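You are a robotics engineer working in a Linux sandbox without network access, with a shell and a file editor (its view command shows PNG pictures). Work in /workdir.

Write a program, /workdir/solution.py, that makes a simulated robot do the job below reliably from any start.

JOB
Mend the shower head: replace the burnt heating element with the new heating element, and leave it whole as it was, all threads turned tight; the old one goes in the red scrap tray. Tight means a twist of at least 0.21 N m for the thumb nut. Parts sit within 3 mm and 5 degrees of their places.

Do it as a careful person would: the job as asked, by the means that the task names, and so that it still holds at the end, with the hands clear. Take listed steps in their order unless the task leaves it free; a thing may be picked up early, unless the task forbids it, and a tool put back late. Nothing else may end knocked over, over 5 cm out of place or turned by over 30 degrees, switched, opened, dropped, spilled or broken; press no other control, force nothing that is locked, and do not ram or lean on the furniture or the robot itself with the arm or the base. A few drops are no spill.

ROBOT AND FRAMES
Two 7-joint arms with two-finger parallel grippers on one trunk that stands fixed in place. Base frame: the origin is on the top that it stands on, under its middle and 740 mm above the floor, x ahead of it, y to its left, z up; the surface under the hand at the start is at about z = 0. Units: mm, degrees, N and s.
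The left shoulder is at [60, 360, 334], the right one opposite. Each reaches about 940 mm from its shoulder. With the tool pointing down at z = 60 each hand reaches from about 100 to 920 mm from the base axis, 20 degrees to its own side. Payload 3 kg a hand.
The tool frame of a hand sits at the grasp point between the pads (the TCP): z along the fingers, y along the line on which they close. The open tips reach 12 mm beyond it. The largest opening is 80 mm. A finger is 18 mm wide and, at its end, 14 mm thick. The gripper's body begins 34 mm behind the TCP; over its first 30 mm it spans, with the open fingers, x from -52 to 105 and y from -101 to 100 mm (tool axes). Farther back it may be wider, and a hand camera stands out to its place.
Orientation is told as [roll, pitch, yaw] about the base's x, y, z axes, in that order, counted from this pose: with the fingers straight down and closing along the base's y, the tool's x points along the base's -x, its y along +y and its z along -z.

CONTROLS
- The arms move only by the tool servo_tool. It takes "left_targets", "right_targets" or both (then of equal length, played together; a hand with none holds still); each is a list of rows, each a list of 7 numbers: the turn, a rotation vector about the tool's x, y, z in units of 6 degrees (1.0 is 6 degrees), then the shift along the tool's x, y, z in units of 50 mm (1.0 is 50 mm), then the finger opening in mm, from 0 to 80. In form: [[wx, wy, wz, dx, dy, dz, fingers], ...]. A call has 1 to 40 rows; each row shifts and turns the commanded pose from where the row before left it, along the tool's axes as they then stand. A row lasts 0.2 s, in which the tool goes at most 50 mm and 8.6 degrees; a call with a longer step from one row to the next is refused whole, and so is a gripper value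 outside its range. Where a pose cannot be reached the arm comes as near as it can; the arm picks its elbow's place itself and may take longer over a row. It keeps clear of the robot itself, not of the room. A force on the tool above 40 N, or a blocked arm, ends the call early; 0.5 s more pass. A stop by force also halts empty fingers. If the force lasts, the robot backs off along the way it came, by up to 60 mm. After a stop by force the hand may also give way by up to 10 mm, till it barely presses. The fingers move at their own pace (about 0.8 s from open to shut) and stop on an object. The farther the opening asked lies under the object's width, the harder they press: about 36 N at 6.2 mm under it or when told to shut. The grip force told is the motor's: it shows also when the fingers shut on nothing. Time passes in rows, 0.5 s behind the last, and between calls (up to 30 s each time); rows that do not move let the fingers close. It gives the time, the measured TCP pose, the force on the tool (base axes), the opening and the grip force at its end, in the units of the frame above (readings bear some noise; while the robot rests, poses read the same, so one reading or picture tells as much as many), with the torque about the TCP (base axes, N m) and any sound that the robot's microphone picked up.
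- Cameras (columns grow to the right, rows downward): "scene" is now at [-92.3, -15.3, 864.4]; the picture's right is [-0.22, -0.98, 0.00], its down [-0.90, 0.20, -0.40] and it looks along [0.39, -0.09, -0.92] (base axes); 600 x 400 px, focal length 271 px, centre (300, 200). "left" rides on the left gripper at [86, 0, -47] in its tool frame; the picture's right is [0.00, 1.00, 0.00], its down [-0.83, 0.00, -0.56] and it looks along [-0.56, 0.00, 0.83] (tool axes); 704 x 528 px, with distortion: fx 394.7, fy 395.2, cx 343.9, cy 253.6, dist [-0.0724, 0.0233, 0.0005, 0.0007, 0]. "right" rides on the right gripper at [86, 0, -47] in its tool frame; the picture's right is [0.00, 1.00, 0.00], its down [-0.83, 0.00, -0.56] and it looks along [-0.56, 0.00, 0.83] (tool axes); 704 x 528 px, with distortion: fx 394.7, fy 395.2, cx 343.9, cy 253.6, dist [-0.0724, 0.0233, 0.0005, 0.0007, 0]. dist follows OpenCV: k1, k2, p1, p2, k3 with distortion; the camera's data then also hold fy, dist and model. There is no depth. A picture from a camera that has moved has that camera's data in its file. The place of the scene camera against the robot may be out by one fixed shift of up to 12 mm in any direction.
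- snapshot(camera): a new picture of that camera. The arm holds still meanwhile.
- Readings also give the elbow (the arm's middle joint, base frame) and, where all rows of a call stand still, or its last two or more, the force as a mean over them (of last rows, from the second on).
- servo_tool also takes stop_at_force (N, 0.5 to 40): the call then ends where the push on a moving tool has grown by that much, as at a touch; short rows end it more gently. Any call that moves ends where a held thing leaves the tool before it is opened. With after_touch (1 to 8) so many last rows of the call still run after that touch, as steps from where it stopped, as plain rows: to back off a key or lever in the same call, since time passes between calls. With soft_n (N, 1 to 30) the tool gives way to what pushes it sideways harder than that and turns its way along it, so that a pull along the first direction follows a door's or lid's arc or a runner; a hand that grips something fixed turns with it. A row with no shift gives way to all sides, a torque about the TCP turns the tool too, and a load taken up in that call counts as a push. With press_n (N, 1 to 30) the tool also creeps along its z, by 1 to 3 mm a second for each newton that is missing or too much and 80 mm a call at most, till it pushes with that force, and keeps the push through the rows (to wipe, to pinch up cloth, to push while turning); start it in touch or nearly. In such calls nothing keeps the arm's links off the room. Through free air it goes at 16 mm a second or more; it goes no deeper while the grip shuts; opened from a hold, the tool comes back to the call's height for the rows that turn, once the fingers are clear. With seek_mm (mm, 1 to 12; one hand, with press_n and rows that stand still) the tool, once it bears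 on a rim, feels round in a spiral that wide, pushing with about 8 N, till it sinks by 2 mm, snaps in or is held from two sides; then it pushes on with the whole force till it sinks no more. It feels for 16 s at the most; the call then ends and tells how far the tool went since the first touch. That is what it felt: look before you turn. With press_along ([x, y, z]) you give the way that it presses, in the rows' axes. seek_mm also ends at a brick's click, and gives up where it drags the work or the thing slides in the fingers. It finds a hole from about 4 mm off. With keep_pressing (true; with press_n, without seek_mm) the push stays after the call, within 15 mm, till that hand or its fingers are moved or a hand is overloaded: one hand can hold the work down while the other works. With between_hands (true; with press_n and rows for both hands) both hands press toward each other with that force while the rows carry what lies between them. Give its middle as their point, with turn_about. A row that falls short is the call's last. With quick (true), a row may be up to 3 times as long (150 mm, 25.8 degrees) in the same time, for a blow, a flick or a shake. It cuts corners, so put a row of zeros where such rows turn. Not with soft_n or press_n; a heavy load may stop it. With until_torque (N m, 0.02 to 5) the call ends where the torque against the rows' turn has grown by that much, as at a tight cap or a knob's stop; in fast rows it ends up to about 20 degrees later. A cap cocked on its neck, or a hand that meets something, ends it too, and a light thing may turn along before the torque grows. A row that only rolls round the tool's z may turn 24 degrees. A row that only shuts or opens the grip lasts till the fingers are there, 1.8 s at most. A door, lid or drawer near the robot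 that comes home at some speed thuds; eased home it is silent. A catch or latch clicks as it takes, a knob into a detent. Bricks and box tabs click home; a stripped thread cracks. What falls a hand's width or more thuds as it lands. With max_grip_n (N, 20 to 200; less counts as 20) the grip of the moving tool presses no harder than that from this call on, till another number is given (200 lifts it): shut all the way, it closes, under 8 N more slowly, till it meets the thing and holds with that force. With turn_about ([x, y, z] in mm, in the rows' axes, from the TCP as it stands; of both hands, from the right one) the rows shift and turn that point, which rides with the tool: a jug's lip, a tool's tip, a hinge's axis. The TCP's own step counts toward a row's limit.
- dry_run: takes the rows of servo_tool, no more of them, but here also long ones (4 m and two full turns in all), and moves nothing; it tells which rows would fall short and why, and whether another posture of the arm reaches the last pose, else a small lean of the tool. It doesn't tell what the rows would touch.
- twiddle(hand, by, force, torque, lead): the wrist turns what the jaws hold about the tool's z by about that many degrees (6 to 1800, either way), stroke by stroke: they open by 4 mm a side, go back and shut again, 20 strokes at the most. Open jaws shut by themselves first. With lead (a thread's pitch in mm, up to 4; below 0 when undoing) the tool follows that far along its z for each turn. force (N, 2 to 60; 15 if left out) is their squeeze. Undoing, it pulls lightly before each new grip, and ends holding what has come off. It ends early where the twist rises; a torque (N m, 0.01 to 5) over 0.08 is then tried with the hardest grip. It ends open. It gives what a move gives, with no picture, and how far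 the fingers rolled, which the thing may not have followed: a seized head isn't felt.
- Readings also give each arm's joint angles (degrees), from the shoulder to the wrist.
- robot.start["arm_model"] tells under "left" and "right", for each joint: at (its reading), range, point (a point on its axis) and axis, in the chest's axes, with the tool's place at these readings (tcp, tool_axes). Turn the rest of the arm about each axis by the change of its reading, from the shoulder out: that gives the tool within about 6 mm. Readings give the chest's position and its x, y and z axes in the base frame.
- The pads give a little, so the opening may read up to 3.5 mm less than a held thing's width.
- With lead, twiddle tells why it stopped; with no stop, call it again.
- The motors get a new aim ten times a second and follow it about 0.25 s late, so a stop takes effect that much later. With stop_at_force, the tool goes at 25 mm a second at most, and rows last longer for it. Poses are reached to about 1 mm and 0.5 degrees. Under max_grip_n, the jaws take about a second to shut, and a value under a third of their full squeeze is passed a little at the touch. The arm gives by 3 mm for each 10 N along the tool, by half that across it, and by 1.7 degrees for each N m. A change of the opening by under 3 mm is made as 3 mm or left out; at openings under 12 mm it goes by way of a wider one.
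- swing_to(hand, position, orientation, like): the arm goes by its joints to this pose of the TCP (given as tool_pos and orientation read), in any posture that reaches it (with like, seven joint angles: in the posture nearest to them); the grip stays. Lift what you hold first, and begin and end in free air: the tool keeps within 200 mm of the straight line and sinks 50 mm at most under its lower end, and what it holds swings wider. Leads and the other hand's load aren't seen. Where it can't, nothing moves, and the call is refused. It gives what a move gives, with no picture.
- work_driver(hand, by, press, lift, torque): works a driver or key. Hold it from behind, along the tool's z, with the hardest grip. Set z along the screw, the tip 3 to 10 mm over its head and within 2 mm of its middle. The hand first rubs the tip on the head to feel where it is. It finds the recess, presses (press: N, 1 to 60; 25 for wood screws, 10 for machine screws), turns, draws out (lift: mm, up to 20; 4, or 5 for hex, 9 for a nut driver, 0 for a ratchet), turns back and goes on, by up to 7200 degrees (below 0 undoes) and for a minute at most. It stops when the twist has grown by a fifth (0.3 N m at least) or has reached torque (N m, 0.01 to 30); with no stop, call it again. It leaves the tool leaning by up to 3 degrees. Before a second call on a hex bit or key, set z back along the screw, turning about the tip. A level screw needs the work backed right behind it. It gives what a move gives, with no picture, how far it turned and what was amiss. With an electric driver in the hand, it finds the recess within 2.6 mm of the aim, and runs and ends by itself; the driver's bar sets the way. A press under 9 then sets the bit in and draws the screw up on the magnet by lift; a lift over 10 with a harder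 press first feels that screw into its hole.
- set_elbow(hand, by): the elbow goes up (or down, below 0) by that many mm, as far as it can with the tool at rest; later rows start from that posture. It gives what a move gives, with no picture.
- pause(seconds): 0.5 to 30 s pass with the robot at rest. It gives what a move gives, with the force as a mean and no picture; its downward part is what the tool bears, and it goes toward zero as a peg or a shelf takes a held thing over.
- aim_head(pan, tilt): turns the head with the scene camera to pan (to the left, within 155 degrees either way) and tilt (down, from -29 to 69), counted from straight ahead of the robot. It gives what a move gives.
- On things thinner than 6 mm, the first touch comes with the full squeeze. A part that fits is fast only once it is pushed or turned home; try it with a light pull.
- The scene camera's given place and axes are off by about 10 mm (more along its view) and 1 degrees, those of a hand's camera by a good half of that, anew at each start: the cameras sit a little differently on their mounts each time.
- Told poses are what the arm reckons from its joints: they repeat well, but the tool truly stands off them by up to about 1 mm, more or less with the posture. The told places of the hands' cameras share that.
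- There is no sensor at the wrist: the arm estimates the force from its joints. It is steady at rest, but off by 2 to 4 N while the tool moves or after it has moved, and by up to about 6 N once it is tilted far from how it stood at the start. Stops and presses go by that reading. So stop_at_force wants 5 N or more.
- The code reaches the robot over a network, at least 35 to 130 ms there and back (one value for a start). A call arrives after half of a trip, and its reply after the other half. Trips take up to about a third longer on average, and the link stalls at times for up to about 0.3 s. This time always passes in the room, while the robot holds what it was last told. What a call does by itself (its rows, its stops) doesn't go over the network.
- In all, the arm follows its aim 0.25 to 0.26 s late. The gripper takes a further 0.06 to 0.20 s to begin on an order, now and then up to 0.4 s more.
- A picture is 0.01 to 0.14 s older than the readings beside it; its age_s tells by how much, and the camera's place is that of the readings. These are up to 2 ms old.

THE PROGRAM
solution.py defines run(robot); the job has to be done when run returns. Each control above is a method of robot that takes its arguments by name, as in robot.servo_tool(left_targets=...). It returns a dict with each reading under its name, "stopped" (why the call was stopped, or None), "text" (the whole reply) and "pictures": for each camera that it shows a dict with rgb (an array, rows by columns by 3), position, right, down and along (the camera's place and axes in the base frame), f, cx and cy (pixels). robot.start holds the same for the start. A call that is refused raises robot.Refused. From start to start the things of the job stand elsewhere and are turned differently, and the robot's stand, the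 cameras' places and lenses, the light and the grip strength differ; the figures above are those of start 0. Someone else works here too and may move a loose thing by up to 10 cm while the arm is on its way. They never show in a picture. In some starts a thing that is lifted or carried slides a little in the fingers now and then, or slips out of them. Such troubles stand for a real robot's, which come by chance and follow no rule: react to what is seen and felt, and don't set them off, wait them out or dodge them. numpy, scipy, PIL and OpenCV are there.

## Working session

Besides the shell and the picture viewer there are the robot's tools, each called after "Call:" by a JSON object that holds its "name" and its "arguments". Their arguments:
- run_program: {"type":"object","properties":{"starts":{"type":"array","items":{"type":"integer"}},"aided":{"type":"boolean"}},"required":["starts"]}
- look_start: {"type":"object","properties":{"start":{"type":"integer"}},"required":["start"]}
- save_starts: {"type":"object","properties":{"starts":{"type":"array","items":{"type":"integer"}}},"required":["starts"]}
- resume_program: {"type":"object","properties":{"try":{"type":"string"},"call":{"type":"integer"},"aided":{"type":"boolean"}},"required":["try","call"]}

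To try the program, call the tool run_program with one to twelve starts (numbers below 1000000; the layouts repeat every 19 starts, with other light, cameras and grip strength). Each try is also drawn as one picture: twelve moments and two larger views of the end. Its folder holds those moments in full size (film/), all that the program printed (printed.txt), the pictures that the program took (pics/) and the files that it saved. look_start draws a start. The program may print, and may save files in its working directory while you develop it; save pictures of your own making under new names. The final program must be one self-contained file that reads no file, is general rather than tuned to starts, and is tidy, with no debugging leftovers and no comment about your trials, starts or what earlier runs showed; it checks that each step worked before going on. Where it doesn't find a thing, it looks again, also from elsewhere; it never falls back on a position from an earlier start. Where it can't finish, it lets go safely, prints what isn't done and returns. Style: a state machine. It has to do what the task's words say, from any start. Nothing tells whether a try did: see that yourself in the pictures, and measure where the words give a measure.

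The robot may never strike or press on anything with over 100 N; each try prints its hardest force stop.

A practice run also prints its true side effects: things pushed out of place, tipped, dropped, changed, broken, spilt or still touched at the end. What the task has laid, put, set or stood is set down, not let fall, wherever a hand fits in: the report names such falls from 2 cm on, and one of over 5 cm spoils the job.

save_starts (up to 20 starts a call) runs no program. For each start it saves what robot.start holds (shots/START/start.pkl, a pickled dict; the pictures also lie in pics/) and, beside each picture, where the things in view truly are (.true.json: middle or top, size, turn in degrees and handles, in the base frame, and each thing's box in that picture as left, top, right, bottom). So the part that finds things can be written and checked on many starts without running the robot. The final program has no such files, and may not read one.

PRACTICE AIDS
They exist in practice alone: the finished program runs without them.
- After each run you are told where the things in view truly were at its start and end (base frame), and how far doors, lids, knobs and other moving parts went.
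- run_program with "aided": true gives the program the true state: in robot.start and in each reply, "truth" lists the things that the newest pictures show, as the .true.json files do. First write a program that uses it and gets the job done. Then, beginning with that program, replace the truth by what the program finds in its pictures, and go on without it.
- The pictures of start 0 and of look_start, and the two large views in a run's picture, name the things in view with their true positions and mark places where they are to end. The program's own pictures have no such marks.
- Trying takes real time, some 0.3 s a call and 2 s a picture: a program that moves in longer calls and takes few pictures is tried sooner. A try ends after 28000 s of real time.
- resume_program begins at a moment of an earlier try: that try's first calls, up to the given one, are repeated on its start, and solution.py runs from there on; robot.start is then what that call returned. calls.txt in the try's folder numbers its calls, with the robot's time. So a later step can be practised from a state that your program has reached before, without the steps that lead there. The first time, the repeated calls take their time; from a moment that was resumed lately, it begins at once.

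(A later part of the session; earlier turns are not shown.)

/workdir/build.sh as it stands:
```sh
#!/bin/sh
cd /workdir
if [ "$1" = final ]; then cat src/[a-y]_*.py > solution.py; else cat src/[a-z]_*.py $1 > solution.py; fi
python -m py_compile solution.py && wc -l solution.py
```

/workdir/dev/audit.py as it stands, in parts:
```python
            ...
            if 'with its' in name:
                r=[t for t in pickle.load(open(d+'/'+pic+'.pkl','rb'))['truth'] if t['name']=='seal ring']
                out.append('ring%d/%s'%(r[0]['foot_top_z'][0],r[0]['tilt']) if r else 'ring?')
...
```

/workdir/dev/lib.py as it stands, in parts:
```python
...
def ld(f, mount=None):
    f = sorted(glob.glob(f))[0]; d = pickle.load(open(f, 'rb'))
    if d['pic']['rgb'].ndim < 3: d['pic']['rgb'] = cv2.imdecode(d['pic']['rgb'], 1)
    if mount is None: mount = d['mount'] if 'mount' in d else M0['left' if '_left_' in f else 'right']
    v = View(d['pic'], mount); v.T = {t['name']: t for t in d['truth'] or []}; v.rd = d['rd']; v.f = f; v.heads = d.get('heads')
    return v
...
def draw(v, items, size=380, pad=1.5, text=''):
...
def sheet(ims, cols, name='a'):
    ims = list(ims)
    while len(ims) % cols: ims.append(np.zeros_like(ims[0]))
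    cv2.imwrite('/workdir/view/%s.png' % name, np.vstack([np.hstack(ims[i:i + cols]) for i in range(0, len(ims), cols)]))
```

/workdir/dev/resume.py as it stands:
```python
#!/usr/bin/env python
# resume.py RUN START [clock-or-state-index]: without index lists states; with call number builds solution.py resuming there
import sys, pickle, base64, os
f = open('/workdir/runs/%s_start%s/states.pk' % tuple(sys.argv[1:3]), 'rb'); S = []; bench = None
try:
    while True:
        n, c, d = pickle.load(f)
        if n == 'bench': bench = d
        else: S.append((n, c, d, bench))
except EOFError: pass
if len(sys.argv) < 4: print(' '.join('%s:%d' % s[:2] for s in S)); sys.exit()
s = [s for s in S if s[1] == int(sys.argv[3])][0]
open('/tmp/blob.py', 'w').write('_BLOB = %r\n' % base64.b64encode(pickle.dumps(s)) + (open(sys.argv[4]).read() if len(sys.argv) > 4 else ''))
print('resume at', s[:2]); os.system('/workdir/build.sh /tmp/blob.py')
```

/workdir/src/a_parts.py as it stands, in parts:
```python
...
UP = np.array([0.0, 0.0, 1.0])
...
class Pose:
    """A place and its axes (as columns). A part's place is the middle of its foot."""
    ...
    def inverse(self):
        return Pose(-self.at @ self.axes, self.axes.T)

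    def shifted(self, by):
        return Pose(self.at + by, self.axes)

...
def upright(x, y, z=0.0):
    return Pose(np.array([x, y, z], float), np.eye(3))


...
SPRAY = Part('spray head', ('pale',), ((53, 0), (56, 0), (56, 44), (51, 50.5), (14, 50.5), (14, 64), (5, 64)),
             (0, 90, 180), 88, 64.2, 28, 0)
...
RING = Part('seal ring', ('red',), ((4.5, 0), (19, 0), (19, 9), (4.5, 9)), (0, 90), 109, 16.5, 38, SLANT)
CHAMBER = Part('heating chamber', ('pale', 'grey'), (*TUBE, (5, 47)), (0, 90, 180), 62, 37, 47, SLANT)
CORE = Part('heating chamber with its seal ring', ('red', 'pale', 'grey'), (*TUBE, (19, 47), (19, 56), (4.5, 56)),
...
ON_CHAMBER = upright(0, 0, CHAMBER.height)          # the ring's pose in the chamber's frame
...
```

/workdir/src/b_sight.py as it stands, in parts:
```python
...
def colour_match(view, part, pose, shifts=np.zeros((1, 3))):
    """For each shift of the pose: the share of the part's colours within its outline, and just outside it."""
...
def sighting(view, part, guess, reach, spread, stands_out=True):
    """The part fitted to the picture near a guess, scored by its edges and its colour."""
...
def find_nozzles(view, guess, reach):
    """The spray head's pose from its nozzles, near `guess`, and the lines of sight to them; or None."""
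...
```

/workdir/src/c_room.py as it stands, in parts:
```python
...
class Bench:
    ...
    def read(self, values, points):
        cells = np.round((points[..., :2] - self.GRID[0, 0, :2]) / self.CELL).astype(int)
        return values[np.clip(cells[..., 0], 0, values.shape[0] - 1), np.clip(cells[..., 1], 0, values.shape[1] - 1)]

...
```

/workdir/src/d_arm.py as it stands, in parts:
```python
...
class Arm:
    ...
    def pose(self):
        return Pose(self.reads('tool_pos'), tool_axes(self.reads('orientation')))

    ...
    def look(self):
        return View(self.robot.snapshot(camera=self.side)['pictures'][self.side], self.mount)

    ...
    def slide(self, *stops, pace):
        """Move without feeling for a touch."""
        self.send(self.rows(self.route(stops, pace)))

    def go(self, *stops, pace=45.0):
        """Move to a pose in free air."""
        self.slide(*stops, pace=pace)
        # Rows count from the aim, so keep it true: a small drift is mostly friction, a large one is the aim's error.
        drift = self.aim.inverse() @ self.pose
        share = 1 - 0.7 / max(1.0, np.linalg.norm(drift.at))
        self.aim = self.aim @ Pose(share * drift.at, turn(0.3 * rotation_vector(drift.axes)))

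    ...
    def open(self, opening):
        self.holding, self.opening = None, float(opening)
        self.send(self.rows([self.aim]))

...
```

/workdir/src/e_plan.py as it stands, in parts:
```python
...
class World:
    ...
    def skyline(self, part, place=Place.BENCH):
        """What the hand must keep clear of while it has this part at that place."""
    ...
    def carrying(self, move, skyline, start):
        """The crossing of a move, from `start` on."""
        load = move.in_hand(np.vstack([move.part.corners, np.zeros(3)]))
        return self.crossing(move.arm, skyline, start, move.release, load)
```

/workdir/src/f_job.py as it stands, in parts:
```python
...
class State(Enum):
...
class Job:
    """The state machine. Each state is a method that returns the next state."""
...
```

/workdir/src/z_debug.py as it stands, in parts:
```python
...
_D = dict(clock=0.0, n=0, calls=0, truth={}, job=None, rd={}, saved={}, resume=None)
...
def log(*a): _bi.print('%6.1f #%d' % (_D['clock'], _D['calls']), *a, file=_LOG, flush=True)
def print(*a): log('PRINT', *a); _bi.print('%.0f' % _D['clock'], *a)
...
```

```bash
cd /workdir; cat > /tmp/v.py <<'E'
exec(open('/workdir/dev/lib.py').read())
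import time
ims=[]
for f in sorted(glob.glob('/workdir/runs/070_start96/my*let_go_spray-head.pkl')):
    v=ld(f); t=v.T['spray head']; p=upright(*t['centre'][:2],t['foot_top_z'][0])
    s=sighting(v,SPRAY,p,3,(1,1,2,1,1,0),stands_out=False); t0=time.time(); n=find_nozzles(v,s.pose,3)
    print(f[-40:],'%.2f'%s.score,[round(float(x[0]),2) for x in colour_match(v,SPRAY,s.pose)],n and (n[0].at-s.pose.at,round(n[0].lean,1),len(n[1])),'%.2fs'%(time.time()-t0))
    ims.append(draw(v,[(SPRAY,s.pose)],250,1.2,'%.2f'%s.score))
sheet(ims[:8],4)
E
python /tmp/v.py; cat > /tmp/p.py <<'E'
def carry(self):
    _D['job']=self; _D['state']='probe'
    move, arm = self.move, self.move.arm
    def tr(what):
        arm.look(); T=_D['truth']; log('TR',what,np.subtract(T['seal ring']['centre'],T['heating chamber']['centre']))
        v=arm.look(); true=arm.pose@move.in_hand@ON_CHAMBER; s=sighting(v,RING,true,9,(3,3,3,1,1,0)); log('TR   in hand',(arm.pose.inverse()@s.pose).at)
    tr('held'); arm.slide(arm.aim.shifted(12 * UP), pace=4); tr('12')
    above, over = self.world.carrying(move, self.world.skyline(move.part), arm.aim)
    arm.go(above, pace=12); tr('up 12')
    for pace in (8,15,25,35):
        arm.go(over, pace=pace); tr('over %d'%pace)
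        arm.go(above, pace=pace); tr('back %d'%pace)
    return State.END
Job.carry=carry
E
python dev/resume.py 070 97 248 /tmp/p.py
```

```text
tart96/my015_right_let_go_spray-head.pkl 0.79 [0.95, 0.0] (array([ 0.06,  0.04, -0.14]), 0.3, 126) 0.02s
tart96/my037_right_let_go_spray-head.pkl 0.54 [0.43, 0.0] (array([-0.04,  0.13, -0.04]), 0.2, 122) 0.02s
tart96/my054_right_let_go_spray-head.pkl 0.74 [0.78, 0.01] (array([ 0.05,  0.13, -0.17]), 0.3, 125) 0.02s
tart96/my057_right_let_go_spray-head.pkl 0.60 [0.58, 0.0] (array([ 0.12,  0.21, -0.24]), 0.2, 123) 0.02s
tart96/my090_right_let_go_spray-head.pkl 0.65 [0.57, 0.02] (array([ 0.04,  0.08, -0.1 ]), 0.3, 124) 0.02s
tart96/my093_right_let_go_spray-head.pkl 0.50 [0.37, 0.0] (array([ 0.09,  0.25, -0.13]), 0.2, 124) 0.02s
tart96/my110_right_let_go_spray-head.pkl 0.43 [0.17, 0.04] (array([ 0.08,  0.17, -0.24]), 0.3, 126) 0.02s
tart96/my115_right_let_go_spray-head.pkl 0.79 [0.94, 0.0] (array([ 0.13,  0.22, -0.04]), 0.2, 123) 0.02s
1743 solution.py
resume at ('carry', 248)
```

View /workdir/view/a.png

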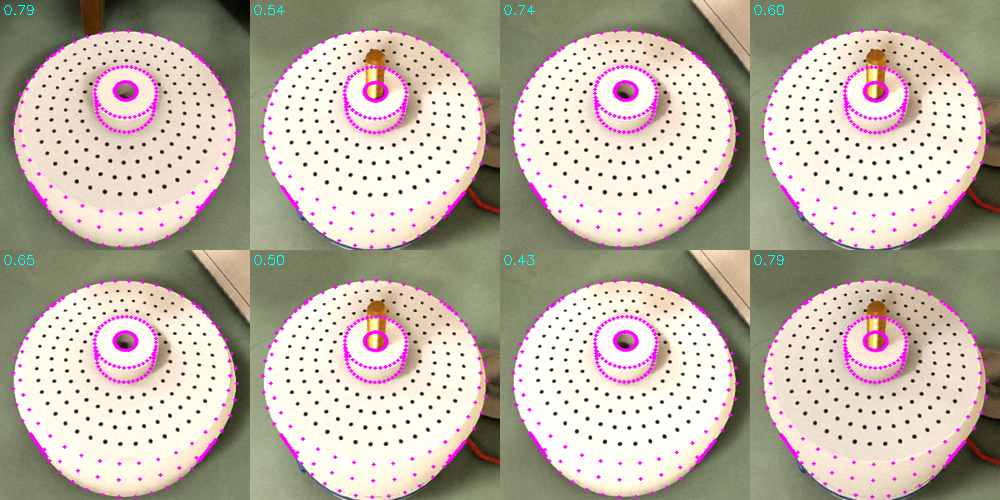

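Call:
{"name": "resume_program", "arguments": {"try": "070_start97", "call": 248, "aided": true}}

```text
start 97: the program ran to its end; ended at 534 s after 32 calls; force stops 0; side effects: du chamber is still touched; picture: runs/071_start97/film.png
truly, at the start (base frame, mm): heating element middle [328.0, 359.0, 21.0], turned -144.0 degrees; spray head middle [220.0, 40.0, 120.0], turned -90.0 degrees; thumb nut middle [220.0, 40.0, 158.0], turned -90.0 degrees; end cap middle [220.0, 40.0, 175.0], turned -90.0 degrees; scrap top [270.0, -260.0, 4.0], turned -90.0 degrees; washer tin middle [590.0, 500.0, 159.0], turned -90.0 degrees; grease tin middle [590.0, 630.0, 139.0], turned -90.0 degrees; putty tin middle [590.0, -480.0, 146.0], turned -90.0 degrees; shower leaflet middle [501.0, 31.0, 133.0], turned -88.0 degrees
truly, at the end (base frame, mm): heating element middle [220.0, 40.0, 83.0], turned 117.0 degrees; heating chamber middle [211.0, 259.0, 213.0], turned -166.0 degrees; seal ring middle [212.0, 258.0, 241.0], turned -168.0 degrees; filter screen middle [130.0, -140.0, 8.0], turned -32.0 degrees; spray head middle [411.0, -501.0, 32.0], turned -180.0 degrees; thumb nut middle [290.0, 219.0, 6.0], turned 31.0 degrees; end cap middle [290.0, -140.0, 9.0], turned -77.0 degrees; burnt heating element middle [266.0, -264.0, 25.0], turned 27.0 degrees; scrap top [270.0, -260.0, 4.0], turned -90.0 degrees; shower leaflet middle [501.0, 31.0, 133.0], turned -88.0 degrees
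```

```bash
cd /workdir; grep -E "TR|PRINT| r [0-9]" runs/071_start97/log.txt | cut -c1-90
```

```text
   0.0 #249 TR held [ 1. -1. 28.]
   0.0 #250 TR   in hand [ 6.1 -0.4 -6.7]
 493.6 #251     r 6  p [211.9, 259.4, 49.1] o [0.1, 47.2, -28.8] F [0.7, -0.7, 1.4] Tz 0.2
 493.6 #252 TR 12 [ 0. -1. 28.]
 493.6 #253 TR   in hand [ 5.9 -0.8 -6.7]
 497.9 #254     r 17  p [211.9, 259.3, 227.8] o [0.1, 47.2, -28.8] F [0.6, -0.3, 1.0] Tz 0
 497.9 #255 TR up 12 [ 0. -1. 28.]
 497.9 #256 TR   in hand [ 5.8 -0.7 -6.6]
 505.0 #257     r 31  p [219.5, 38.8, 225.6] o [0.3, 46.9, 48.3] F [0.1, -0.2, 2.2] Tz 0.1
 505.0 #258 TR over 8 [ 1.  0. 28.]
 505.0 #259 TR   in hand [ 7.2 -0.9 -5.9]
 512.1 #260     r 31  p [212.4, 259.1, 227.6] o [0.2, 47.3, -28.8] F [0.8, -1.2, 1.3] Tz 0
 512.1 #261 TR back 8 [ 1. -1. 28.]
 512.1 #262 TR   in hand [ 6.  -0.5 -6.7]
 516.4 #263     r 17  p [220.2, 39.2, 226.8] o [0.1, 47.3, 48.1] F [-0.4, -0.4, 1.2] Tz 0.
 516.4 #264 TR over 15 [ 1.  0. 28.]
 516.4 #265 TR   in hand [ 7.1 -1.2 -5.3]
 520.7 #266     r 17  p [211.2, 257.7, 226.9] o [-0.3, 47.3, -29.0] F [-0.2, -1.6, 0.2] Tz
 520.7 #267 TR back 15 [ 0.  0. 28.]
 520.7 #268 TR   in hand [ 6.1 -0.7 -6.7]
 524.1 #269     r 12  p [220.0, 39.0, 226.4] o [0.4, 46.8, 48.6] F [1.2, -0.9, 0.4] Tz 0.1
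 524.1 #270 TR over 25 [ 1.  0. 28.]
 524.1 #271 TR   in hand [ 7.  -1.  -5.6]
 527.4 #272     r 12  p [212.3, 258.3, 226.6] o [0.0, 47.1, -28.9] F [0.3, -2.2, 0.5] Tz 0
 527.4 #273 TR back 25 [ 1. -1. 28.]
 527.4 #274 TR   in hand [ 6.1 -0.7 -7. ]
 530.7 #275     r 12  p [220.2, 39.1, 226.6] o [-0.1, 47.1, 48.1] F [0.8, -1.9, 2.4] Tz 0.
 530.7 #276 TR over 35 [ 1.  0. 28.]
 530.7 #277 TR   in hand [ 7.  -1.2 -5.7]
 534.0 #278     r 12  p [212.7, 257.9, 227.1] o [0.0, 46.9, -28.9] F [1.1, -1.1, 2.0] Tz 0
 534.0 #279 TR back 35 [ 1.  0. 28.]
 534.0 #280 TR   in hand [ 6.2 -0.5 -6.4]
```

```bash
cd /workdir; cat > /tmp/p.py <<'E'
def carry(self):
    _D['job']=self; _D['state']='probe'
    move, arm = self.move, self.move.arm
    def tr(what):
        v=arm.look(); T=_D['truth']; true=arm.pose@move.in_hand@ON_CHAMBER; s=sighting(v,RING,true,9,(3,3,3,1,1,0))
        log('TR',what,np.subtract(T['seal ring']['centre'],T['heating chamber']['centre']),(arm.pose.inverse()@s.pose).at)
    arm.slide(arm.aim.shifted(12 * UP), pace=4); low=arm.aim
    above, over = self.world.carrying(move, self.world.skyline(move.part), arm.aim)
    arm.go(Pose(above.at, arm.aim.axes), above, pace=25); tr('up 25')
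    arm.go(over, pace=35); tr('over 35')
    arm.go(above, pace=15); tr('back 15')
    for pace in (8,12,16,20,25):
        arm.go(low.shifted(10*UP), pace=8); tr('down')
        arm.go(Pose(above.at, arm.aim.axes), above, pace=pace); tr('up %d'%pace)
    return State.END
Job.carry=carry
E
python dev/resume.py 070 97 248 /tmp/p.py
```

```text
1745 solution.py
resume at ('carry', 248)
```

Call:
{"name": "resume_program", "arguments": {"try": "070_start97", "call": 248, "aided": true}}

```text
start 97: the program ran to its end; ended at 551 s after 27 calls; force stops 0; side effects: du chamber is still touched; du seal does not stay where it was left; picture: runs/072_start97/film.png
truly, at the start (base frame, mm): heating element middle [328.0, 359.0, 21.0], turned -144.0 degrees; spray head middle [220.0, 40.0, 120.0], turned -90.0 degrees; thumb nut middle [220.0, 40.0, 158.0], turned -90.0 degrees; end cap middle [220.0, 40.0, 175.0], turned -90.0 degrees; scrap top [270.0, -260.0, 4.0], turned -90.0 degrees; washer tin middle [590.0, 500.0, 159.0], turned -90.0 degrees; grease tin middle [590.0, 630.0, 139.0], turned -90.0 degrees; putty tin middle [590.0, -480.0, 146.0], turned -90.0 degrees; shower leaflet middle [501.0, 31.0, 133.0], turned -88.0 degrees
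truly, at the end (base frame, mm): heating element middle [220.0, 40.0, 83.0], turned 117.0 degrees; heating chamber middle [211.0, 259.0, 213.0], turned -166.0 degrees; seal ring middle [211.0, 259.0, 241.0], turned -168.0 degrees; filter screen middle [130.0, -140.0, 8.0], turned -32.0 degrees; spray head middle [411.0, -501.0, 32.0], turned -180.0 degrees; thumb nut middle [290.0, 219.0, 6.0], turned 31.0 degrees; end cap middle [290.0, -140.0, 9.0], turned -77.0 degrees; burnt heating element middle [266.0, -264.0, 25.0], turned 27.0 degrees; scrap top [270.0, -260.0, 4.0], turned -90.0 degrees; shower leaflet middle [501.0, 31.0, 133.0], turned -88.0 degrees
```

```bash
cd /workdir; grep -E "TR|PRINT" runs/072_start97/log.txt | cut -c1-90
```

```text
 496.0 #251 TR up 25 [ 0.  0. 28.] [ 6.2 -0.8 -6.5]
 499.3 #253 TR over 35 [ 1.  1. 28.] [ 7.2 -1.3 -5.9]
 503.5 #255 TR back 15 [ 0.  0. 28.] [ 6.  -0.7 -6.7]
 508.9 #257 TR down [ 0. -1. 28.] [ 6.2 -0.6 -6.8]
 514.6 #259 TR up 8 [ 0.  0. 28.] [ 6.  -0.7 -6.7]
 520.2 #261 TR down [ 1. -1. 28.] [ 6.1 -0.7 -7. ]
 524.4 #263 TR up 12 [ 0.  0. 28.] [ 5.9 -0.8 -6.9]
 530.0 #265 TR down [ 1. -1. 28.] [ 6.2 -0.5 -6.6]
 533.5 #267 TR up 16 [ 0.  0. 28.] [ 6.2 -0.6 -6.8]
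 538.9 #269 TR down [ 0.  0. 28.] [ 6.1 -0.7 -6.9]
 542.1 #271 TR up 20 [ 0.  0. 28.] [ 6.  -0.  -6.6]
 547.6 #273 TR down [ 1. -1. 28.] [ 6.1 -0.6 -7. ]
 550.4 #275 TR up 25 [ 0.  0. 28.] [ 6.1 -0.8 -6.6]
```

```bash
cd /workdir; ls; wc -l src/*; cat build.sh
```

```text
__pycache__
build.sh
dev
pics
runs
shots
solution.py
src
src_v1
start0
view
  155 src/a_parts.py
  348 src/b_sight.py
  107 src/c_room.py
  205 src/d_arm.py
  381 src/e_plan.py
  428 src/f_job.py
  104 src/z_debug.py
 1728 total
#!/bin/sh
cd /workdir
if [ "$1" = final ]; then cat src/[a-y]_*.py > solution.py; else cat src/[a-z]_*.py $1 > solution.py; fi
python -m py_compile solution.py && wc -l solution.py
```

```bash
cd /workdir; cat src/a_parts.py src/b_sight.py
```

```text
"""Mend the shower head: take it apart, swap the heating element, build it up again."""
import math
from collections import Counter
from contextlib import suppress
from copy import copy
from dataclasses import dataclass, replace
from enum import Enum, auto
from functools import cached_property
from itertools import product

import cv2
import numpy as np
from scipy.optimize import least_squares
from scipy.spatial.transform import Rotation

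UP = np.array([0.0, 0.0, 1.0])
LEVEL = 1 - UP
BENCH_MIDDLE = np.array([250.0, 0.0, 0.0])


# --------------------------------------------------------------------------- geometry

def turn(vector):
    """The rotation matrix of a rotation vector in degrees."""
    return Rotation.from_rotvec(vector, degrees=True).as_matrix()


def rotation_vector(axes):
    return Rotation.from_matrix(axes).as_rotvec(degrees=True)


def circle(count):
    """That many level unit vectors, evenly spread."""
    angles = np.linspace(0, 2 * np.pi, count, endpoint=False)
    return np.column_stack([np.cos(angles), np.sin(angles), np.zeros(count)])


def unit(vector):
    return vector / np.maximum(np.linalg.norm(vector, axis=-1, keepdims=True), 1e-9)


@dataclass(eq=False)
class Pose:
    """A place and its axes (as columns). A part's place is the middle of its foot."""
    at: np.ndarray
    axes: np.ndarray

    def __call__(self, points):
        return self.at + np.asarray(points) @ self.axes.T

    def __matmul__(self, other):
        return Pose(self(other.at), self.axes @ other.axes)

    def inverse(self):
        return Pose(-self.at @ self.axes, self.axes.T)

    def shifted(self, by):
        return Pose(self.at + by, self.axes)

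    @property
    def lean(self):
        """Degrees between its z axis and the vertical."""
        return math.degrees(math.acos(np.clip(self.axes[2, 2], -1, 1)))


def upright(x, y, z=0.0):
    return Pose(np.array([x, y, z], float), np.eye(3))


# --------------------------------------------------------------------------- the parts

@dataclass(frozen=True)
class Part:
    """A turned part. Heights count from its foot."""
    name: str
    colours: tuple
    profile: tuple   # outline as (radius, height) corners, from the hole in its foot to the hole in its top
    leans: tuple     # the angles to the vertical at which it can come to rest
    seat: float      # height of its foot above the bench when it sits in the head
    hold: float      # height of the grasp point
    width: float     # width at the grasp point
    tilt: float      # the hand's tilt at the head: a part deep on the rod needs the palm out of the way

    @property
    def radius(self):
        return max(radius for radius, _ in self.profile)

    @property
    def height(self):
        return self.profile[-1][1]

    @property
    def middle(self):
        return self.height / 2 * UP

    @cached_property
    def corners(self):
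        """Points on the circles that the profile's corners draw."""
        return np.vstack([radius * circle(40) + height * UP for radius, height in self.profile])

    @property
    def reversible(self):
        """Whether it fits either way up."""
        return 180 not in self.leans

    @property
    def symmetric(self):
        """Whether it looks the same either way up."""
        return {(radius, self.height - height) for radius, height in self.profile} == set(self.profile)

    def overturned(self, pose):
        return pose @ Pose(self.height * UP, turn([180, 0, 0]))

    def bottom(self, pose):
        """The height of its lowest point at that pose."""
        return pose(self.corners)[:, 2].min()

    def foot(self, pose):
        """The point under its middle on which it rests at that pose."""
        return pose(self.middle) * LEVEL + self.bottom(pose) * UP

    def resting(self, at, lean=0.0, heading=0.0):
        """Its pose with the middle above `at` and resting at that level, the top leaning toward `heading`."""
        axes = turn(heading * UP) @ turn([0, lean, 0])
        pose = Pose(at - axes @ self.middle, axes)
        return pose.shifted((at[2] - self.bottom(pose)) * UP)


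SLANT = 47.0
TUBE = ((20.5, 0), (23.5, 0), (23.5, 44), (21.5, 47))
SPOOL = ((4.7, 0), (17.5, 0), (17.5, 4), (15.5, 4), (15.5, 38), (17.5, 38), (17.5, 42), (4.7, 42))
CAP = Part('end cap', ('blue',), ((4.2, 0), (10, 0), (10, 10.3), (10, 14.3), (0, 17.8)), (0, 90, 141, 180),
           166, 14, 20, 0)
NUT = Part('thumb nut', ('brass',), ((4.8, 0), (15.6, 0), (15.6, 11.8), (4.8, 11.8)), (0, 90, 180),
           152, 13.7, 31, 0)
SPRAY = Part('spray head', ('pale',), ((53, 0), (56, 0), (56, 44), (51, 50.5), (14, 50.5), (14, 64), (5, 64)),
             (0, 90, 180), 88, 64.2, 28, 0)
FILTER = Part('filter screen', ('blue',), ((5.2, 0), (40, 0), (40, 3), (12, 3), (12, 16), (5.2, 16)),
              (0, 180), 118, 19.3, 24, SLANT)
RING = Part('seal ring', ('red',), ((4.5, 0), (19, 0), (19, 9), (4.5, 9)), (0, 90), 109, 16.5, 38, SLANT)
CHAMBER = Part('heating chamber', ('pale', 'grey'), (*TUBE, (5, 47)), (0, 90, 180), 62, 37, 47, SLANT)
CORE = Part('heating chamber with its seal ring', ('red', 'pale', 'grey'), (*TUBE, (19, 47), (19, 56), (4.5, 56)),
            (0, 90, 180), 62, 37, 47, SLANT)   # the ring can cling to the chamber, so the two are moved as one
BURNT = Part('burnt heating element', ('dark',), SPOOL, (0, 90), 62, 37, 35, SLANT)
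ELEMENT = Part('new heating element', ('beige', 'pale', 'grey', 'brass'), SPOOL, (0, 90), 62, 36, 35, SLANT)

ON_CHAMBER = upright(0, 0, CHAMBER.height)          # the ring's pose in the chamber's frame
ROD_TOP = 178.0
BOWL_RADIUS, BOWL_RIM = 56.0, 88.0
PIPE_TOP, PIPE_REACH = 78.0, 170.0                  # the pipe and its flange, from the head's axis
THREAD_PITCH, THREAD_START = 1.25, 160.0            # the nut's foot meets the thread at that height
TIGHT = 0.21                                        # N m
TRAY_SIZE, TRAY_RIM, TRAY_FLOOR = (100.0, 120.0), 28.0, 4.0
NOZZLE_RADII = np.array([22.0, 29.0, 36.0, 43.0])   # circles of nozzles on the spray head
NOZZLE_LEVEL = 50.5                                 # their height above its foot

# --------------------------------------------------------------------------- seeing

SEEN = 0.62       # the least score of a sighting
SEEN_AFAR = 0.7   # the same for the scene camera, whose few pixels match by chance more often
SURE = 0.95       # a sighting with this score ends a search


class View:
    """One picture with its camera; `mount` corrects the told camera pose (degrees, mm)."""

    def __init__(self, picture, mount=np.zeros(6)):
        self.rgb = np.asarray(picture['rgb'])
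        axes = np.array([picture['right'], picture['down'], picture['along']], float).T
        self.told = Pose(np.array(picture['position'], float), Rotation.from_matrix(axes).as_matrix())
        self.focal = np.array([picture['f'], picture.get('fy', picture['f'])], float)
        self.centre = np.array([picture['cx'], picture['cy']], float)
        self.bend = np.array(picture.get('dist', np.zeros(5)), float)
        self.lab = cv2.GaussianBlur(cv2.cvtColor(self.rgb.astype(np.float32) / 255, cv2.COLOR_RGB2Lab), (0, 0), 0.8)
        self.remount(mount)

    def remount(self, mount):
        self.camera = self.told @ Pose(mount[3:], turn(mount[:3]))

    def pixels(self, points):
        """Where points show in the picture; far outside it for points out of sight."""
        local = self.camera.inverse()(points)
        flat = local[..., :2] / np.maximum(local[..., 2:], 1.0)
        x, y = flat[..., 0], flat[..., 1]
        square = x * x + y * y
        k1, k2, p1, p2, k3 = self.bend
        radial = 1 + square * (k1 + square * (k2 + square * k3))
        bent = np.stack([x * radial + 2 * p1 * x * y + p2 * (square + 2 * x * x),
                         y * radial + 2 * p2 * x * y + p1 * (square + 2 * y * y)], -1)
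        return np.where((square < 3)[..., None], bent * self.focal + self.centre, -1e4)

    def sights(self, pixels):
        """The lines of sight through pixels, in the camera's axes."""
        lens = np.array([[self.focal[0], 0, self.centre[0]], [0, self.focal[1], self.centre[1]], [0, 0, 1]])
        flat = cv2.undistortPoints(np.asarray(pixels, float).reshape(-1, 1, 2), lens, self.bend).reshape(-1, 2)
        return np.column_stack([flat, np.ones(len(flat))])

    def inside(self, pixels):
        return np.all((pixels > 2) & (pixels < np.array(self.rgb.shape[1::-1]) - 3), axis=-1)

    @staticmethod
    def sample(image, pixels):
        """The image at a two-dimensional array of pixels."""
        return cv2.remap(image, pixels.astype(np.float32), None, cv2.INTER_LINEAR, borderMode=cv2.BORDER_REPLICATE)

    def contrast(self, pixels, normals):
        """How much the colour changes across edges that lie at these pixels."""
        step = self.sample(self.lab, pixels + normals) - self.sample(self.lab, pixels - normals)
        return np.linalg.norm(step, axis=-1)

    def pixel_size(self, point):
        return np.linalg.norm(point - self.camera.at) / self.focal[0]

    @cached_property
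    def colours(self):
        """A mask for each colour, judged against the mat so that light and colour cast drop out."""
        log = np.log(cv2.GaussianBlur(self.rgb.astype(np.float32), (0, 0), 0.7) + 8)
        tint = np.dstack([log[..., 0] - log[..., 1], log[..., 2] - log[..., 1], log[..., 1]])
        bench = self.pixels(level_grid(np.array([225.0, 0, 0]), 225, 600, 8)).reshape(-1, 2)
        bench = bench[self.inside(bench)]
        seen = self.sample(tint, bench[None])[0] if len(bench) > 100 else tint[::8, ::8].reshape(-1, 3)
        green = -seen[:, 0] - seen[:, 1]
        red, blue, light = np.moveaxis(tint - np.median(seen[green >= np.percentile(green, 55)], axis=0), -1, 0)
        plain = (red > 0.08) & (red < 0.6) & (red + blue > 0.17) & (blue - red < 0.3)
        pale = (red > 0.05) & (red < 0.6) & (red + blue + 0.4 * light > 0.25) & (blue - red < 0.3) & (light > 0.1)
        masks = dict(mat=(red + blue < 0.15) & (red < 0.2) & (blue - red < 0.3) & (light > -1.2) & ~pale,
                     blue=blue - red > 0.45,
                     red=(red > 0.8) & (blue > -0.6),
                     brass=(red - blue > 0.6) & (blue < -0.25),
                     beige=(red > 0.11) & (red - blue > 0.12) & (light > -0.5),
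                     pale=pale,
                     grey=plain & (light < 0.4),
                     dark=plain & (light < -0.25))
        return {name: mask.astype(np.float32) for name, mask in masks.items()}

    def shows(self, colours, points):
        """For a two-dimensional array of points: 1 where they show one of these colours, else 0."""
        pixels = self.pixels(points)
        return np.max([self.sample(self.colours[colour], pixels) for colour in colours], axis=0) * self.inside(pixels)


def level_grid(middle, reach_x, reach_y, step):
    """A level grid of points round `middle`, indexed by x and then y."""
    xs, ys = np.meshgrid(np.arange(-reach_x, reach_x + 1e-6, step), np.arange(-reach_y, reach_y + 1e-6, step),
                         indexing='ij')
    return middle + np.dstack([xs, ys, np.zeros_like(xs)])


def disc(radius):
    """A round mask with that radius in cells."""
    span = np.arange(-math.ceil(radius), math.ceil(radius) + 1)
    return (np.hypot(span[:, None], span) <= radius + 0.3).astype(np.uint8)


def on_plane(camera, sights, plane):
    """Where lines of sight meet the xy plane of a pose, in that pose's x and y."""
    eye = plane.inverse() @ camera
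    ways = sights @ eye.axes.T
    return eye.at[:2] - ways[:, :2] * (eye.at[2] / ways[:, 2:])


def visible_edges(part, eye):
    """Points and directions of the edges of a part that show from `eye`, all in the part's frame."""
    circles = part.corners[np.any(part.corners * LEVEL, axis=1)]
    points, ways = [circles], [unit(np.cross(UP, circles))]
    distance, bearing = math.hypot(*eye[:2]), math.atan2(eye[1], eye[0])
    for (radius, low), (radius_above, high) in zip(part.profile, part.profile[1:]):
        if high == low:
            continue
        level_with_eye = radius + (radius_above - radius) * (eye[2] - low) / (high - low)
        if abs(level_with_eye) < distance:   # the side has an outline
            for angle in bearing + np.array([-1, 1]) * math.acos(level_with_eye / distance):
                outward = np.array([math.cos(angle), math.sin(angle), 0])
                ends = radius * outward + low * UP, radius_above * outward + high * UP
                points.append(np.linspace(*ends, int(math.dist(*ends) / min(3, part.radius / 8)) + 2)[1:-1])
                ways.append(np.tile(unit(ends[1] - ends[0]), (len(points[-1]), 1)))
    points, ways = np.vstack(points), np.vstack(ways)
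    radii, heights = np.array(part.profile, float).T
    path = points[:, None] + unit(eye - points)[:, None] * np.geomspace(1.5, 80, 14)[:, None]
    body = np.interp(path[..., 2], heights + 1e-3 * np.arange(len(heights)), radii, left=0, right=0)
    shows = ~np.any(np.hypot(path[..., 0], path[..., 1]) < body - 0.25, axis=1)
    return points[shows], ways[shows]


def nudged(part, pose, change):
    """The pose shifted by change[:3] and turned about the part's middle by change[3:]."""
    axes = turn(change[3:]) @ pose.axes
    return Pose(pose(part.middle) + change[:3] - axes @ part.middle, axes)


def drawn_edges(view, part, pose):
    """The part's edge points that lie in the picture, with their pixels and normals there."""
    points, ways = visible_edges(part, pose.inverse()(view.camera.at))
    pixels = view.pixels(pose(points))
    along = unit(view.pixels(pose(points + 0.3 * ways)) - pixels)
    keep = view.inside(pixels)
    return points[keep], pixels[keep], along[keep, ::-1] * [1, -1]


def slide_to_edges(view, part, pose, reach):
    """The pose shifted sideways, by up to `reach`, to where its edges meet most contrast."""
    points, _, normals = drawn_edges(view, part, pose)
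    if len(points) < 20:
        return pose
    pixel = view.pixel_size(pose.at)
    step = max(0.7, 1.5 * pixel, reach / 12)
    shifts = level_grid(np.zeros(3), step * (reach // step), step * (reach // step), step).reshape(-1, 3)
    contrast = view.contrast(view.pixels(pose(points) + shifts[:, None]), 0.8 * step / pixel * normals)
    return pose.shifted(shifts[np.argmax(np.mean(contrast / (contrast + 8), axis=1))])


def fit_edges(view, part, pose, spread):
    """Fit the pose to the picture's edges, as far as `spread` (mm, degrees) lets each of its six
    coordinates move. Returns the pose and the share of the part's edges that were found."""
    spread = np.maximum(np.asarray(spread, float), 1e-3)
    change, share = np.zeros(6), 0.0
    for window in np.round(np.geomspace(max(4, 1.5 / view.pixel_size(pose.at)), 2, 6)):
        points, pixels, normals = drawn_edges(view, part, nudged(part, pose, change))
        if len(points) < 20:
            return pose, 0.0
        offsets = np.arange(-window, window + 0.1, 0.25)
        contrast = view.contrast(pixels[:, None] + offsets[:, None] * normals[:, None], normals[:, None])
        best = contrast.argmax(axis=1)
        miss = offsets[best]
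        found = (contrast.max(axis=1) > 3) & (np.abs(miss) < window)
        share = np.sum(found & (np.abs(miss) < 1.3)) / (len(found) + 25)   # a few edges fit by chance
        slopes = np.column_stack([
            np.sum((view.pixels(nudged(part, pose, change + 0.1 * way)(points)) - pixels) * normals, axis=1) / 0.1
            for way in np.eye(6)])
        step = np.zeros(6)
        for _ in range(4):
            weight = 0.1 * found / (1 + ((miss - slopes @ step) / (window / 3)) ** 2) ** 2
            step = np.linalg.solve(slopes.T @ (weight[:, None] * slopes) + np.diag(spread ** -2),
                                   slopes.T @ (weight * miss) - change / spread ** 2)
        change += step
    return nudged(part, pose, change), share


def colour_match(view, part, pose, shifts=np.zeros((1, 3))):
    """For each shift of the pose: the share of the part's colours within its outline, and just outside it."""
    corners, middle = pose(part.corners), pose(part.middle)
    outline = corners[np.argmax(view.pixels(corners) @ circle(24)[:, :2].T, axis=0)]
    spokes = np.vstack([outline, (outline + np.roll(outline, 1, axis=0)) / 2]) - middle
    return [view.shows(part.colours, middle + shifts[:, None] + np.vstack([s * spokes for s in scales])).mean(axis=1)
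            for scales in ((0.5, 0.7, 0.88), (1.12, 1.3))]


def colour_spots(view, part, around, reach):
    """Points at the level of `around` where a patch of the part's colour and size shows, the best first."""
    cell, radius = 2.0, part.radius
    grid = level_grid(around, reach + radius + 10, reach + radius + 10, cell)
    shows = view.shows(part.colours, grid)
    inner, outer = (cv2.filter2D(shows, -1, disc(r / cell).astype(np.float32)) for r in (radius, radius + 9))
    area, ring_area = disc(radius / cell).sum(), disc((radius + 9) / cell).sum() - disc(radius / cell).sum()
    score = inner / area - (outer - inner) / ring_area
    peaks = (score >= cv2.dilate(score, disc(radius / cell))) & (score > 0.2)
    spots = []
    for spot in grid[peaks][np.argsort(-score[peaks])]:
        if np.linalg.norm(spot - around) <= reach and all(np.linalg.norm(spot - s) > radius for s in spots):
            spots.append(spot)
    return spots


@dataclass
class Sighting:
    part: Part
    pose: Pose
    score: float

    def doubted(self, by):
        return replace(self, score=self.score - by)


def best_of(sightings, least=SEEN):
    """The best of these sightings, or None if none is good enough."""
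    best = max(sightings, key=lambda sighting: sighting.score, default=None)
    return best if best and best.score > least else None


def sighting(view, part, guess, reach, spread, stands_out=True):
    """The part fitted to the picture near a guess, scored by its edges and its colour."""
    pose, share = fit_edges(view, part, slide_to_edges(view, part, guess, reach), spread)
    within, outside = colour_match(view, part, pose)
    doubt = 0.15 * ('pale' in part.colours)             # much else in the room is pale
    doubt += 0.07 * (part is CAP and pose.lean < 45)    # this plain outline nearly fits the cap at any lean
    doubt += 0.5 * (part is CORE and colour_match(view, RING, pose @ ON_CHAMBER)[0][0] < 0.5)   # its ring is gone
    return Sighting(part, pose, share + 0.5 * (within[0] - outside[0] * stands_out) - doubt)


def sightings_at(view, part, spot):
    """The part resting at the level of `spot` and near it: one sighting for each of its leans."""
    shifts = level_grid(np.zeros(3), part.radius, part.radius, part.radius / 6).reshape(-1, 3)
    for lean in (0, 90) if part.symmetric else part.leans:
        guesses = []
        for heading in range(0, 180 if part.symmetric else 360, 15) if lean % 180 else [0]:
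            pose = part.resting(spot, lean, heading)
            match = np.subtract(*colour_match(view, part, pose, shifts))
            guesses.append((match.max(), pose.shifted(shifts[match.argmax()])))
        guesses.sort(key=lambda guess: -guess[0])
        fits = [sighting(view, part, pose, 5, (3, 3, 0, 0, 0, 15)) for _, pose in guesses[:6]]
        yield max(fits, key=lambda fit: fit.score)


def sightings_on_rod(view, part, head):
    """The part on the rod: at its seat, and at the heights that match its colour best."""
    seated = upright(*head[:2], part.seat)
    yield sighting(view, part, seated, 3, (1, 1, 2, 1, 1, 0), stands_out=False)   # the bowl behind it is pale, too
    rises = np.arange(3, ROD_TOP - part.seat + 1, 3)[:, None] * UP
    for rise in rises[np.argsort(-np.subtract(*colour_match(view, part, seated, rises)))[:6]]:
        yield sighting(view, part, seated.shifted(rise), 3, (2, 2, 3, 3, 3, 0)).doubted(0.1)   # few parts hang there


def find_head(view):
    """Where the axis of the whole shower head meets the bench, from its blue cap on the pale spray head; or None."""
    best, most = None, 0.25
    for spot in colour_spots(view, CAP, BENCH_MIDDLE + (CAP.seat + CAP.height - 4) * UP, 450)[:4]:
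        spray = slide_to_edges(view, SPRAY, upright(*spot[:2], SPRAY.seat), 12)
        spray, share = fit_edges(view, SPRAY, spray, (3, 3, 0, 0, 0, 0))
        share *= view.shows(SPRAY.colours, spray(NOZZLE_RADII[1:, None, None] * circle(12) + NOZZLE_LEVEL * UP)).mean()
        if share > most:
            best, most = spray.at * LEVEL, share
    return best


def find_standing(view, part, reach):
    """A sighting of a part that stands upright on the bench, in a picture from afar; or None."""
    spots = colour_spots(view, part, BENCH_MIDDLE + part.middle, reach)
    return best_of((sighting(view, part, upright(*spot[:2]), 12, (3, 3, 0, 0, 0, 0)) for spot in spots[:8]), SEEN_AFAR)


def is_bare(view, at, radius):
    """Whether nothing but the mat shows round a point."""
    return view.shows(['mat'], at + np.linspace(0, radius, 6)[:, None, None] * circle(12)).mean() > 0.93


def find_tray(view, around, reach):
    """The pose of the scrap tray, from the red patch of its size, or None."""
    cell = 2.0
    grid = level_grid(around * [1, 1, 0] + TRAY_RIM * UP, reach + 100, reach + 100, cell)
    red = cv2.morphologyEx((view.shows(['red'], grid) > 0.5).astype(np.uint8), cv2.MORPH_OPEN, disc(2))
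    best, least = None, 24.0
    for outline in cv2.findContours(red, cv2.RETR_EXTERNAL, cv2.CHAIN_APPROX_SIMPLE)[0]:
        corners = cv2.boxPoints(cv2.minAreaRect(grid[outline[:, 0, 1], outline[:, 0, 0], :2].astype(np.float32)))
        short, long = sorted(np.diff(corners[:3].astype(float), axis=0), key=np.linalg.norm)
        misfit = np.abs(np.linalg.norm([short, long], axis=1) - TRAY_SIZE).max()
        if misfit < least:
            best = Pose(np.append(corners.mean(axis=0), 0), turn(math.degrees(math.atan2(*short[::-1])) * UP))
            least = misfit
    return best


def nozzle_misses(camera, sights, spray):
    """How far the nozzles seen lie off their circles on a spray head at that pose."""
    radii = np.linalg.norm(on_plane(camera, sights, spray @ upright(0, 0, NOZZLE_LEVEL)), axis=1)
    return radii - NOZZLE_RADII[np.abs(radii[:, None] - NOZZLE_RADII).argmin(axis=1)]


def find_nozzles(view, guess, reach):
    """The spray head's pose from its nozzles, near `guess`, and the lines of sight to them; or None."""
    grey = view.rgb.astype(np.float32).mean(axis=2)
    ground = cv2.morphologyEx(grey, cv2.MORPH_CLOSE, np.ones((13, 13), np.uint8))
    _, _, sizes, middles = cv2.connectedComponentsWithStats(((grey < 0.72 * ground) & (ground > 50)).astype(np.uint8))
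    middles = middles[(sizes[:, 4] >= 2) & (sizes[:, 2:4].max(axis=1) < 14)]
    if len(middles) < 40:
        return None
    sights = view.sights(middles)
    shifts = level_grid(np.zeros(3), reach, reach, 1.5).reshape(-1, 3)
    scores = []
    for rise in np.arange(-12, 12.1, 3):
        flat = on_plane(view.camera, sights, guess @ upright(0, 0, NOZZLE_LEVEL + rise))
        flat = flat[np.linalg.norm(flat, axis=1) < 45 + 1.5 * reach]
        radii = np.linalg.norm(flat - shifts[:, None, :2], axis=2)
        hits = np.exp(-np.abs(radii[..., None] - NOZZLE_RADII).min(axis=2) ** 2).sum(axis=1)
        scores.append((hits.max(), *(shifts[hits.argmax()] + rise * UP)))
    pose = guess @ upright(*max(scores)[1:])
    for scale in (0.8, 0.25):
        near = sights[np.abs(nozzle_misses(view.camera, sights, pose)) < 3 * scale]
        if len(near) < 40:
            return None
        fit = least_squares(lambda change: np.append(nozzle_misses(view.camera, near, nudged(SPRAY, pose, change)),
                                                     change / 100), np.zeros(6), loss='cauchy', f_scale=scale)
        pose = nudged(SPRAY, pose, fit.x)
    near = sights[np.abs(nozzle_misses(view.camera, sights, pose)) < 0.35]
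    return (pose, near) if len(near) >= 40 else None


def calibrate(sightings):
    """A hand camera's mounting error and the head's axis, from (view, spray head pose, lines of sight) of
    the seated spray head."""
    in_camera = [view.camera.inverse() @ pose for view, pose, _ in sightings]

    def misses(unknown):
        mount = Pose(unknown[3:6], turn(unknown[:3]))
        out = [unknown[:3] / 0.6, unknown[3:6] / 7]
        for (view, _, _), seen in zip(sightings, in_camera):
            spray = view.told @ mount @ seen
            out += [(spray(NOZZLE_LEVEL * UP) - [*unknown[6:], SPRAY.seat + NOZZLE_LEVEL]) / 0.4,
                    np.degrees(spray.axes[:2, 2]) / 0.15]
        return np.concatenate(out)

    fit = least_squares(misses, np.append(np.zeros(6), sightings[0][1].at[:2]))
    return fit.x[:6], np.append(fit.x[6:], 0)
```

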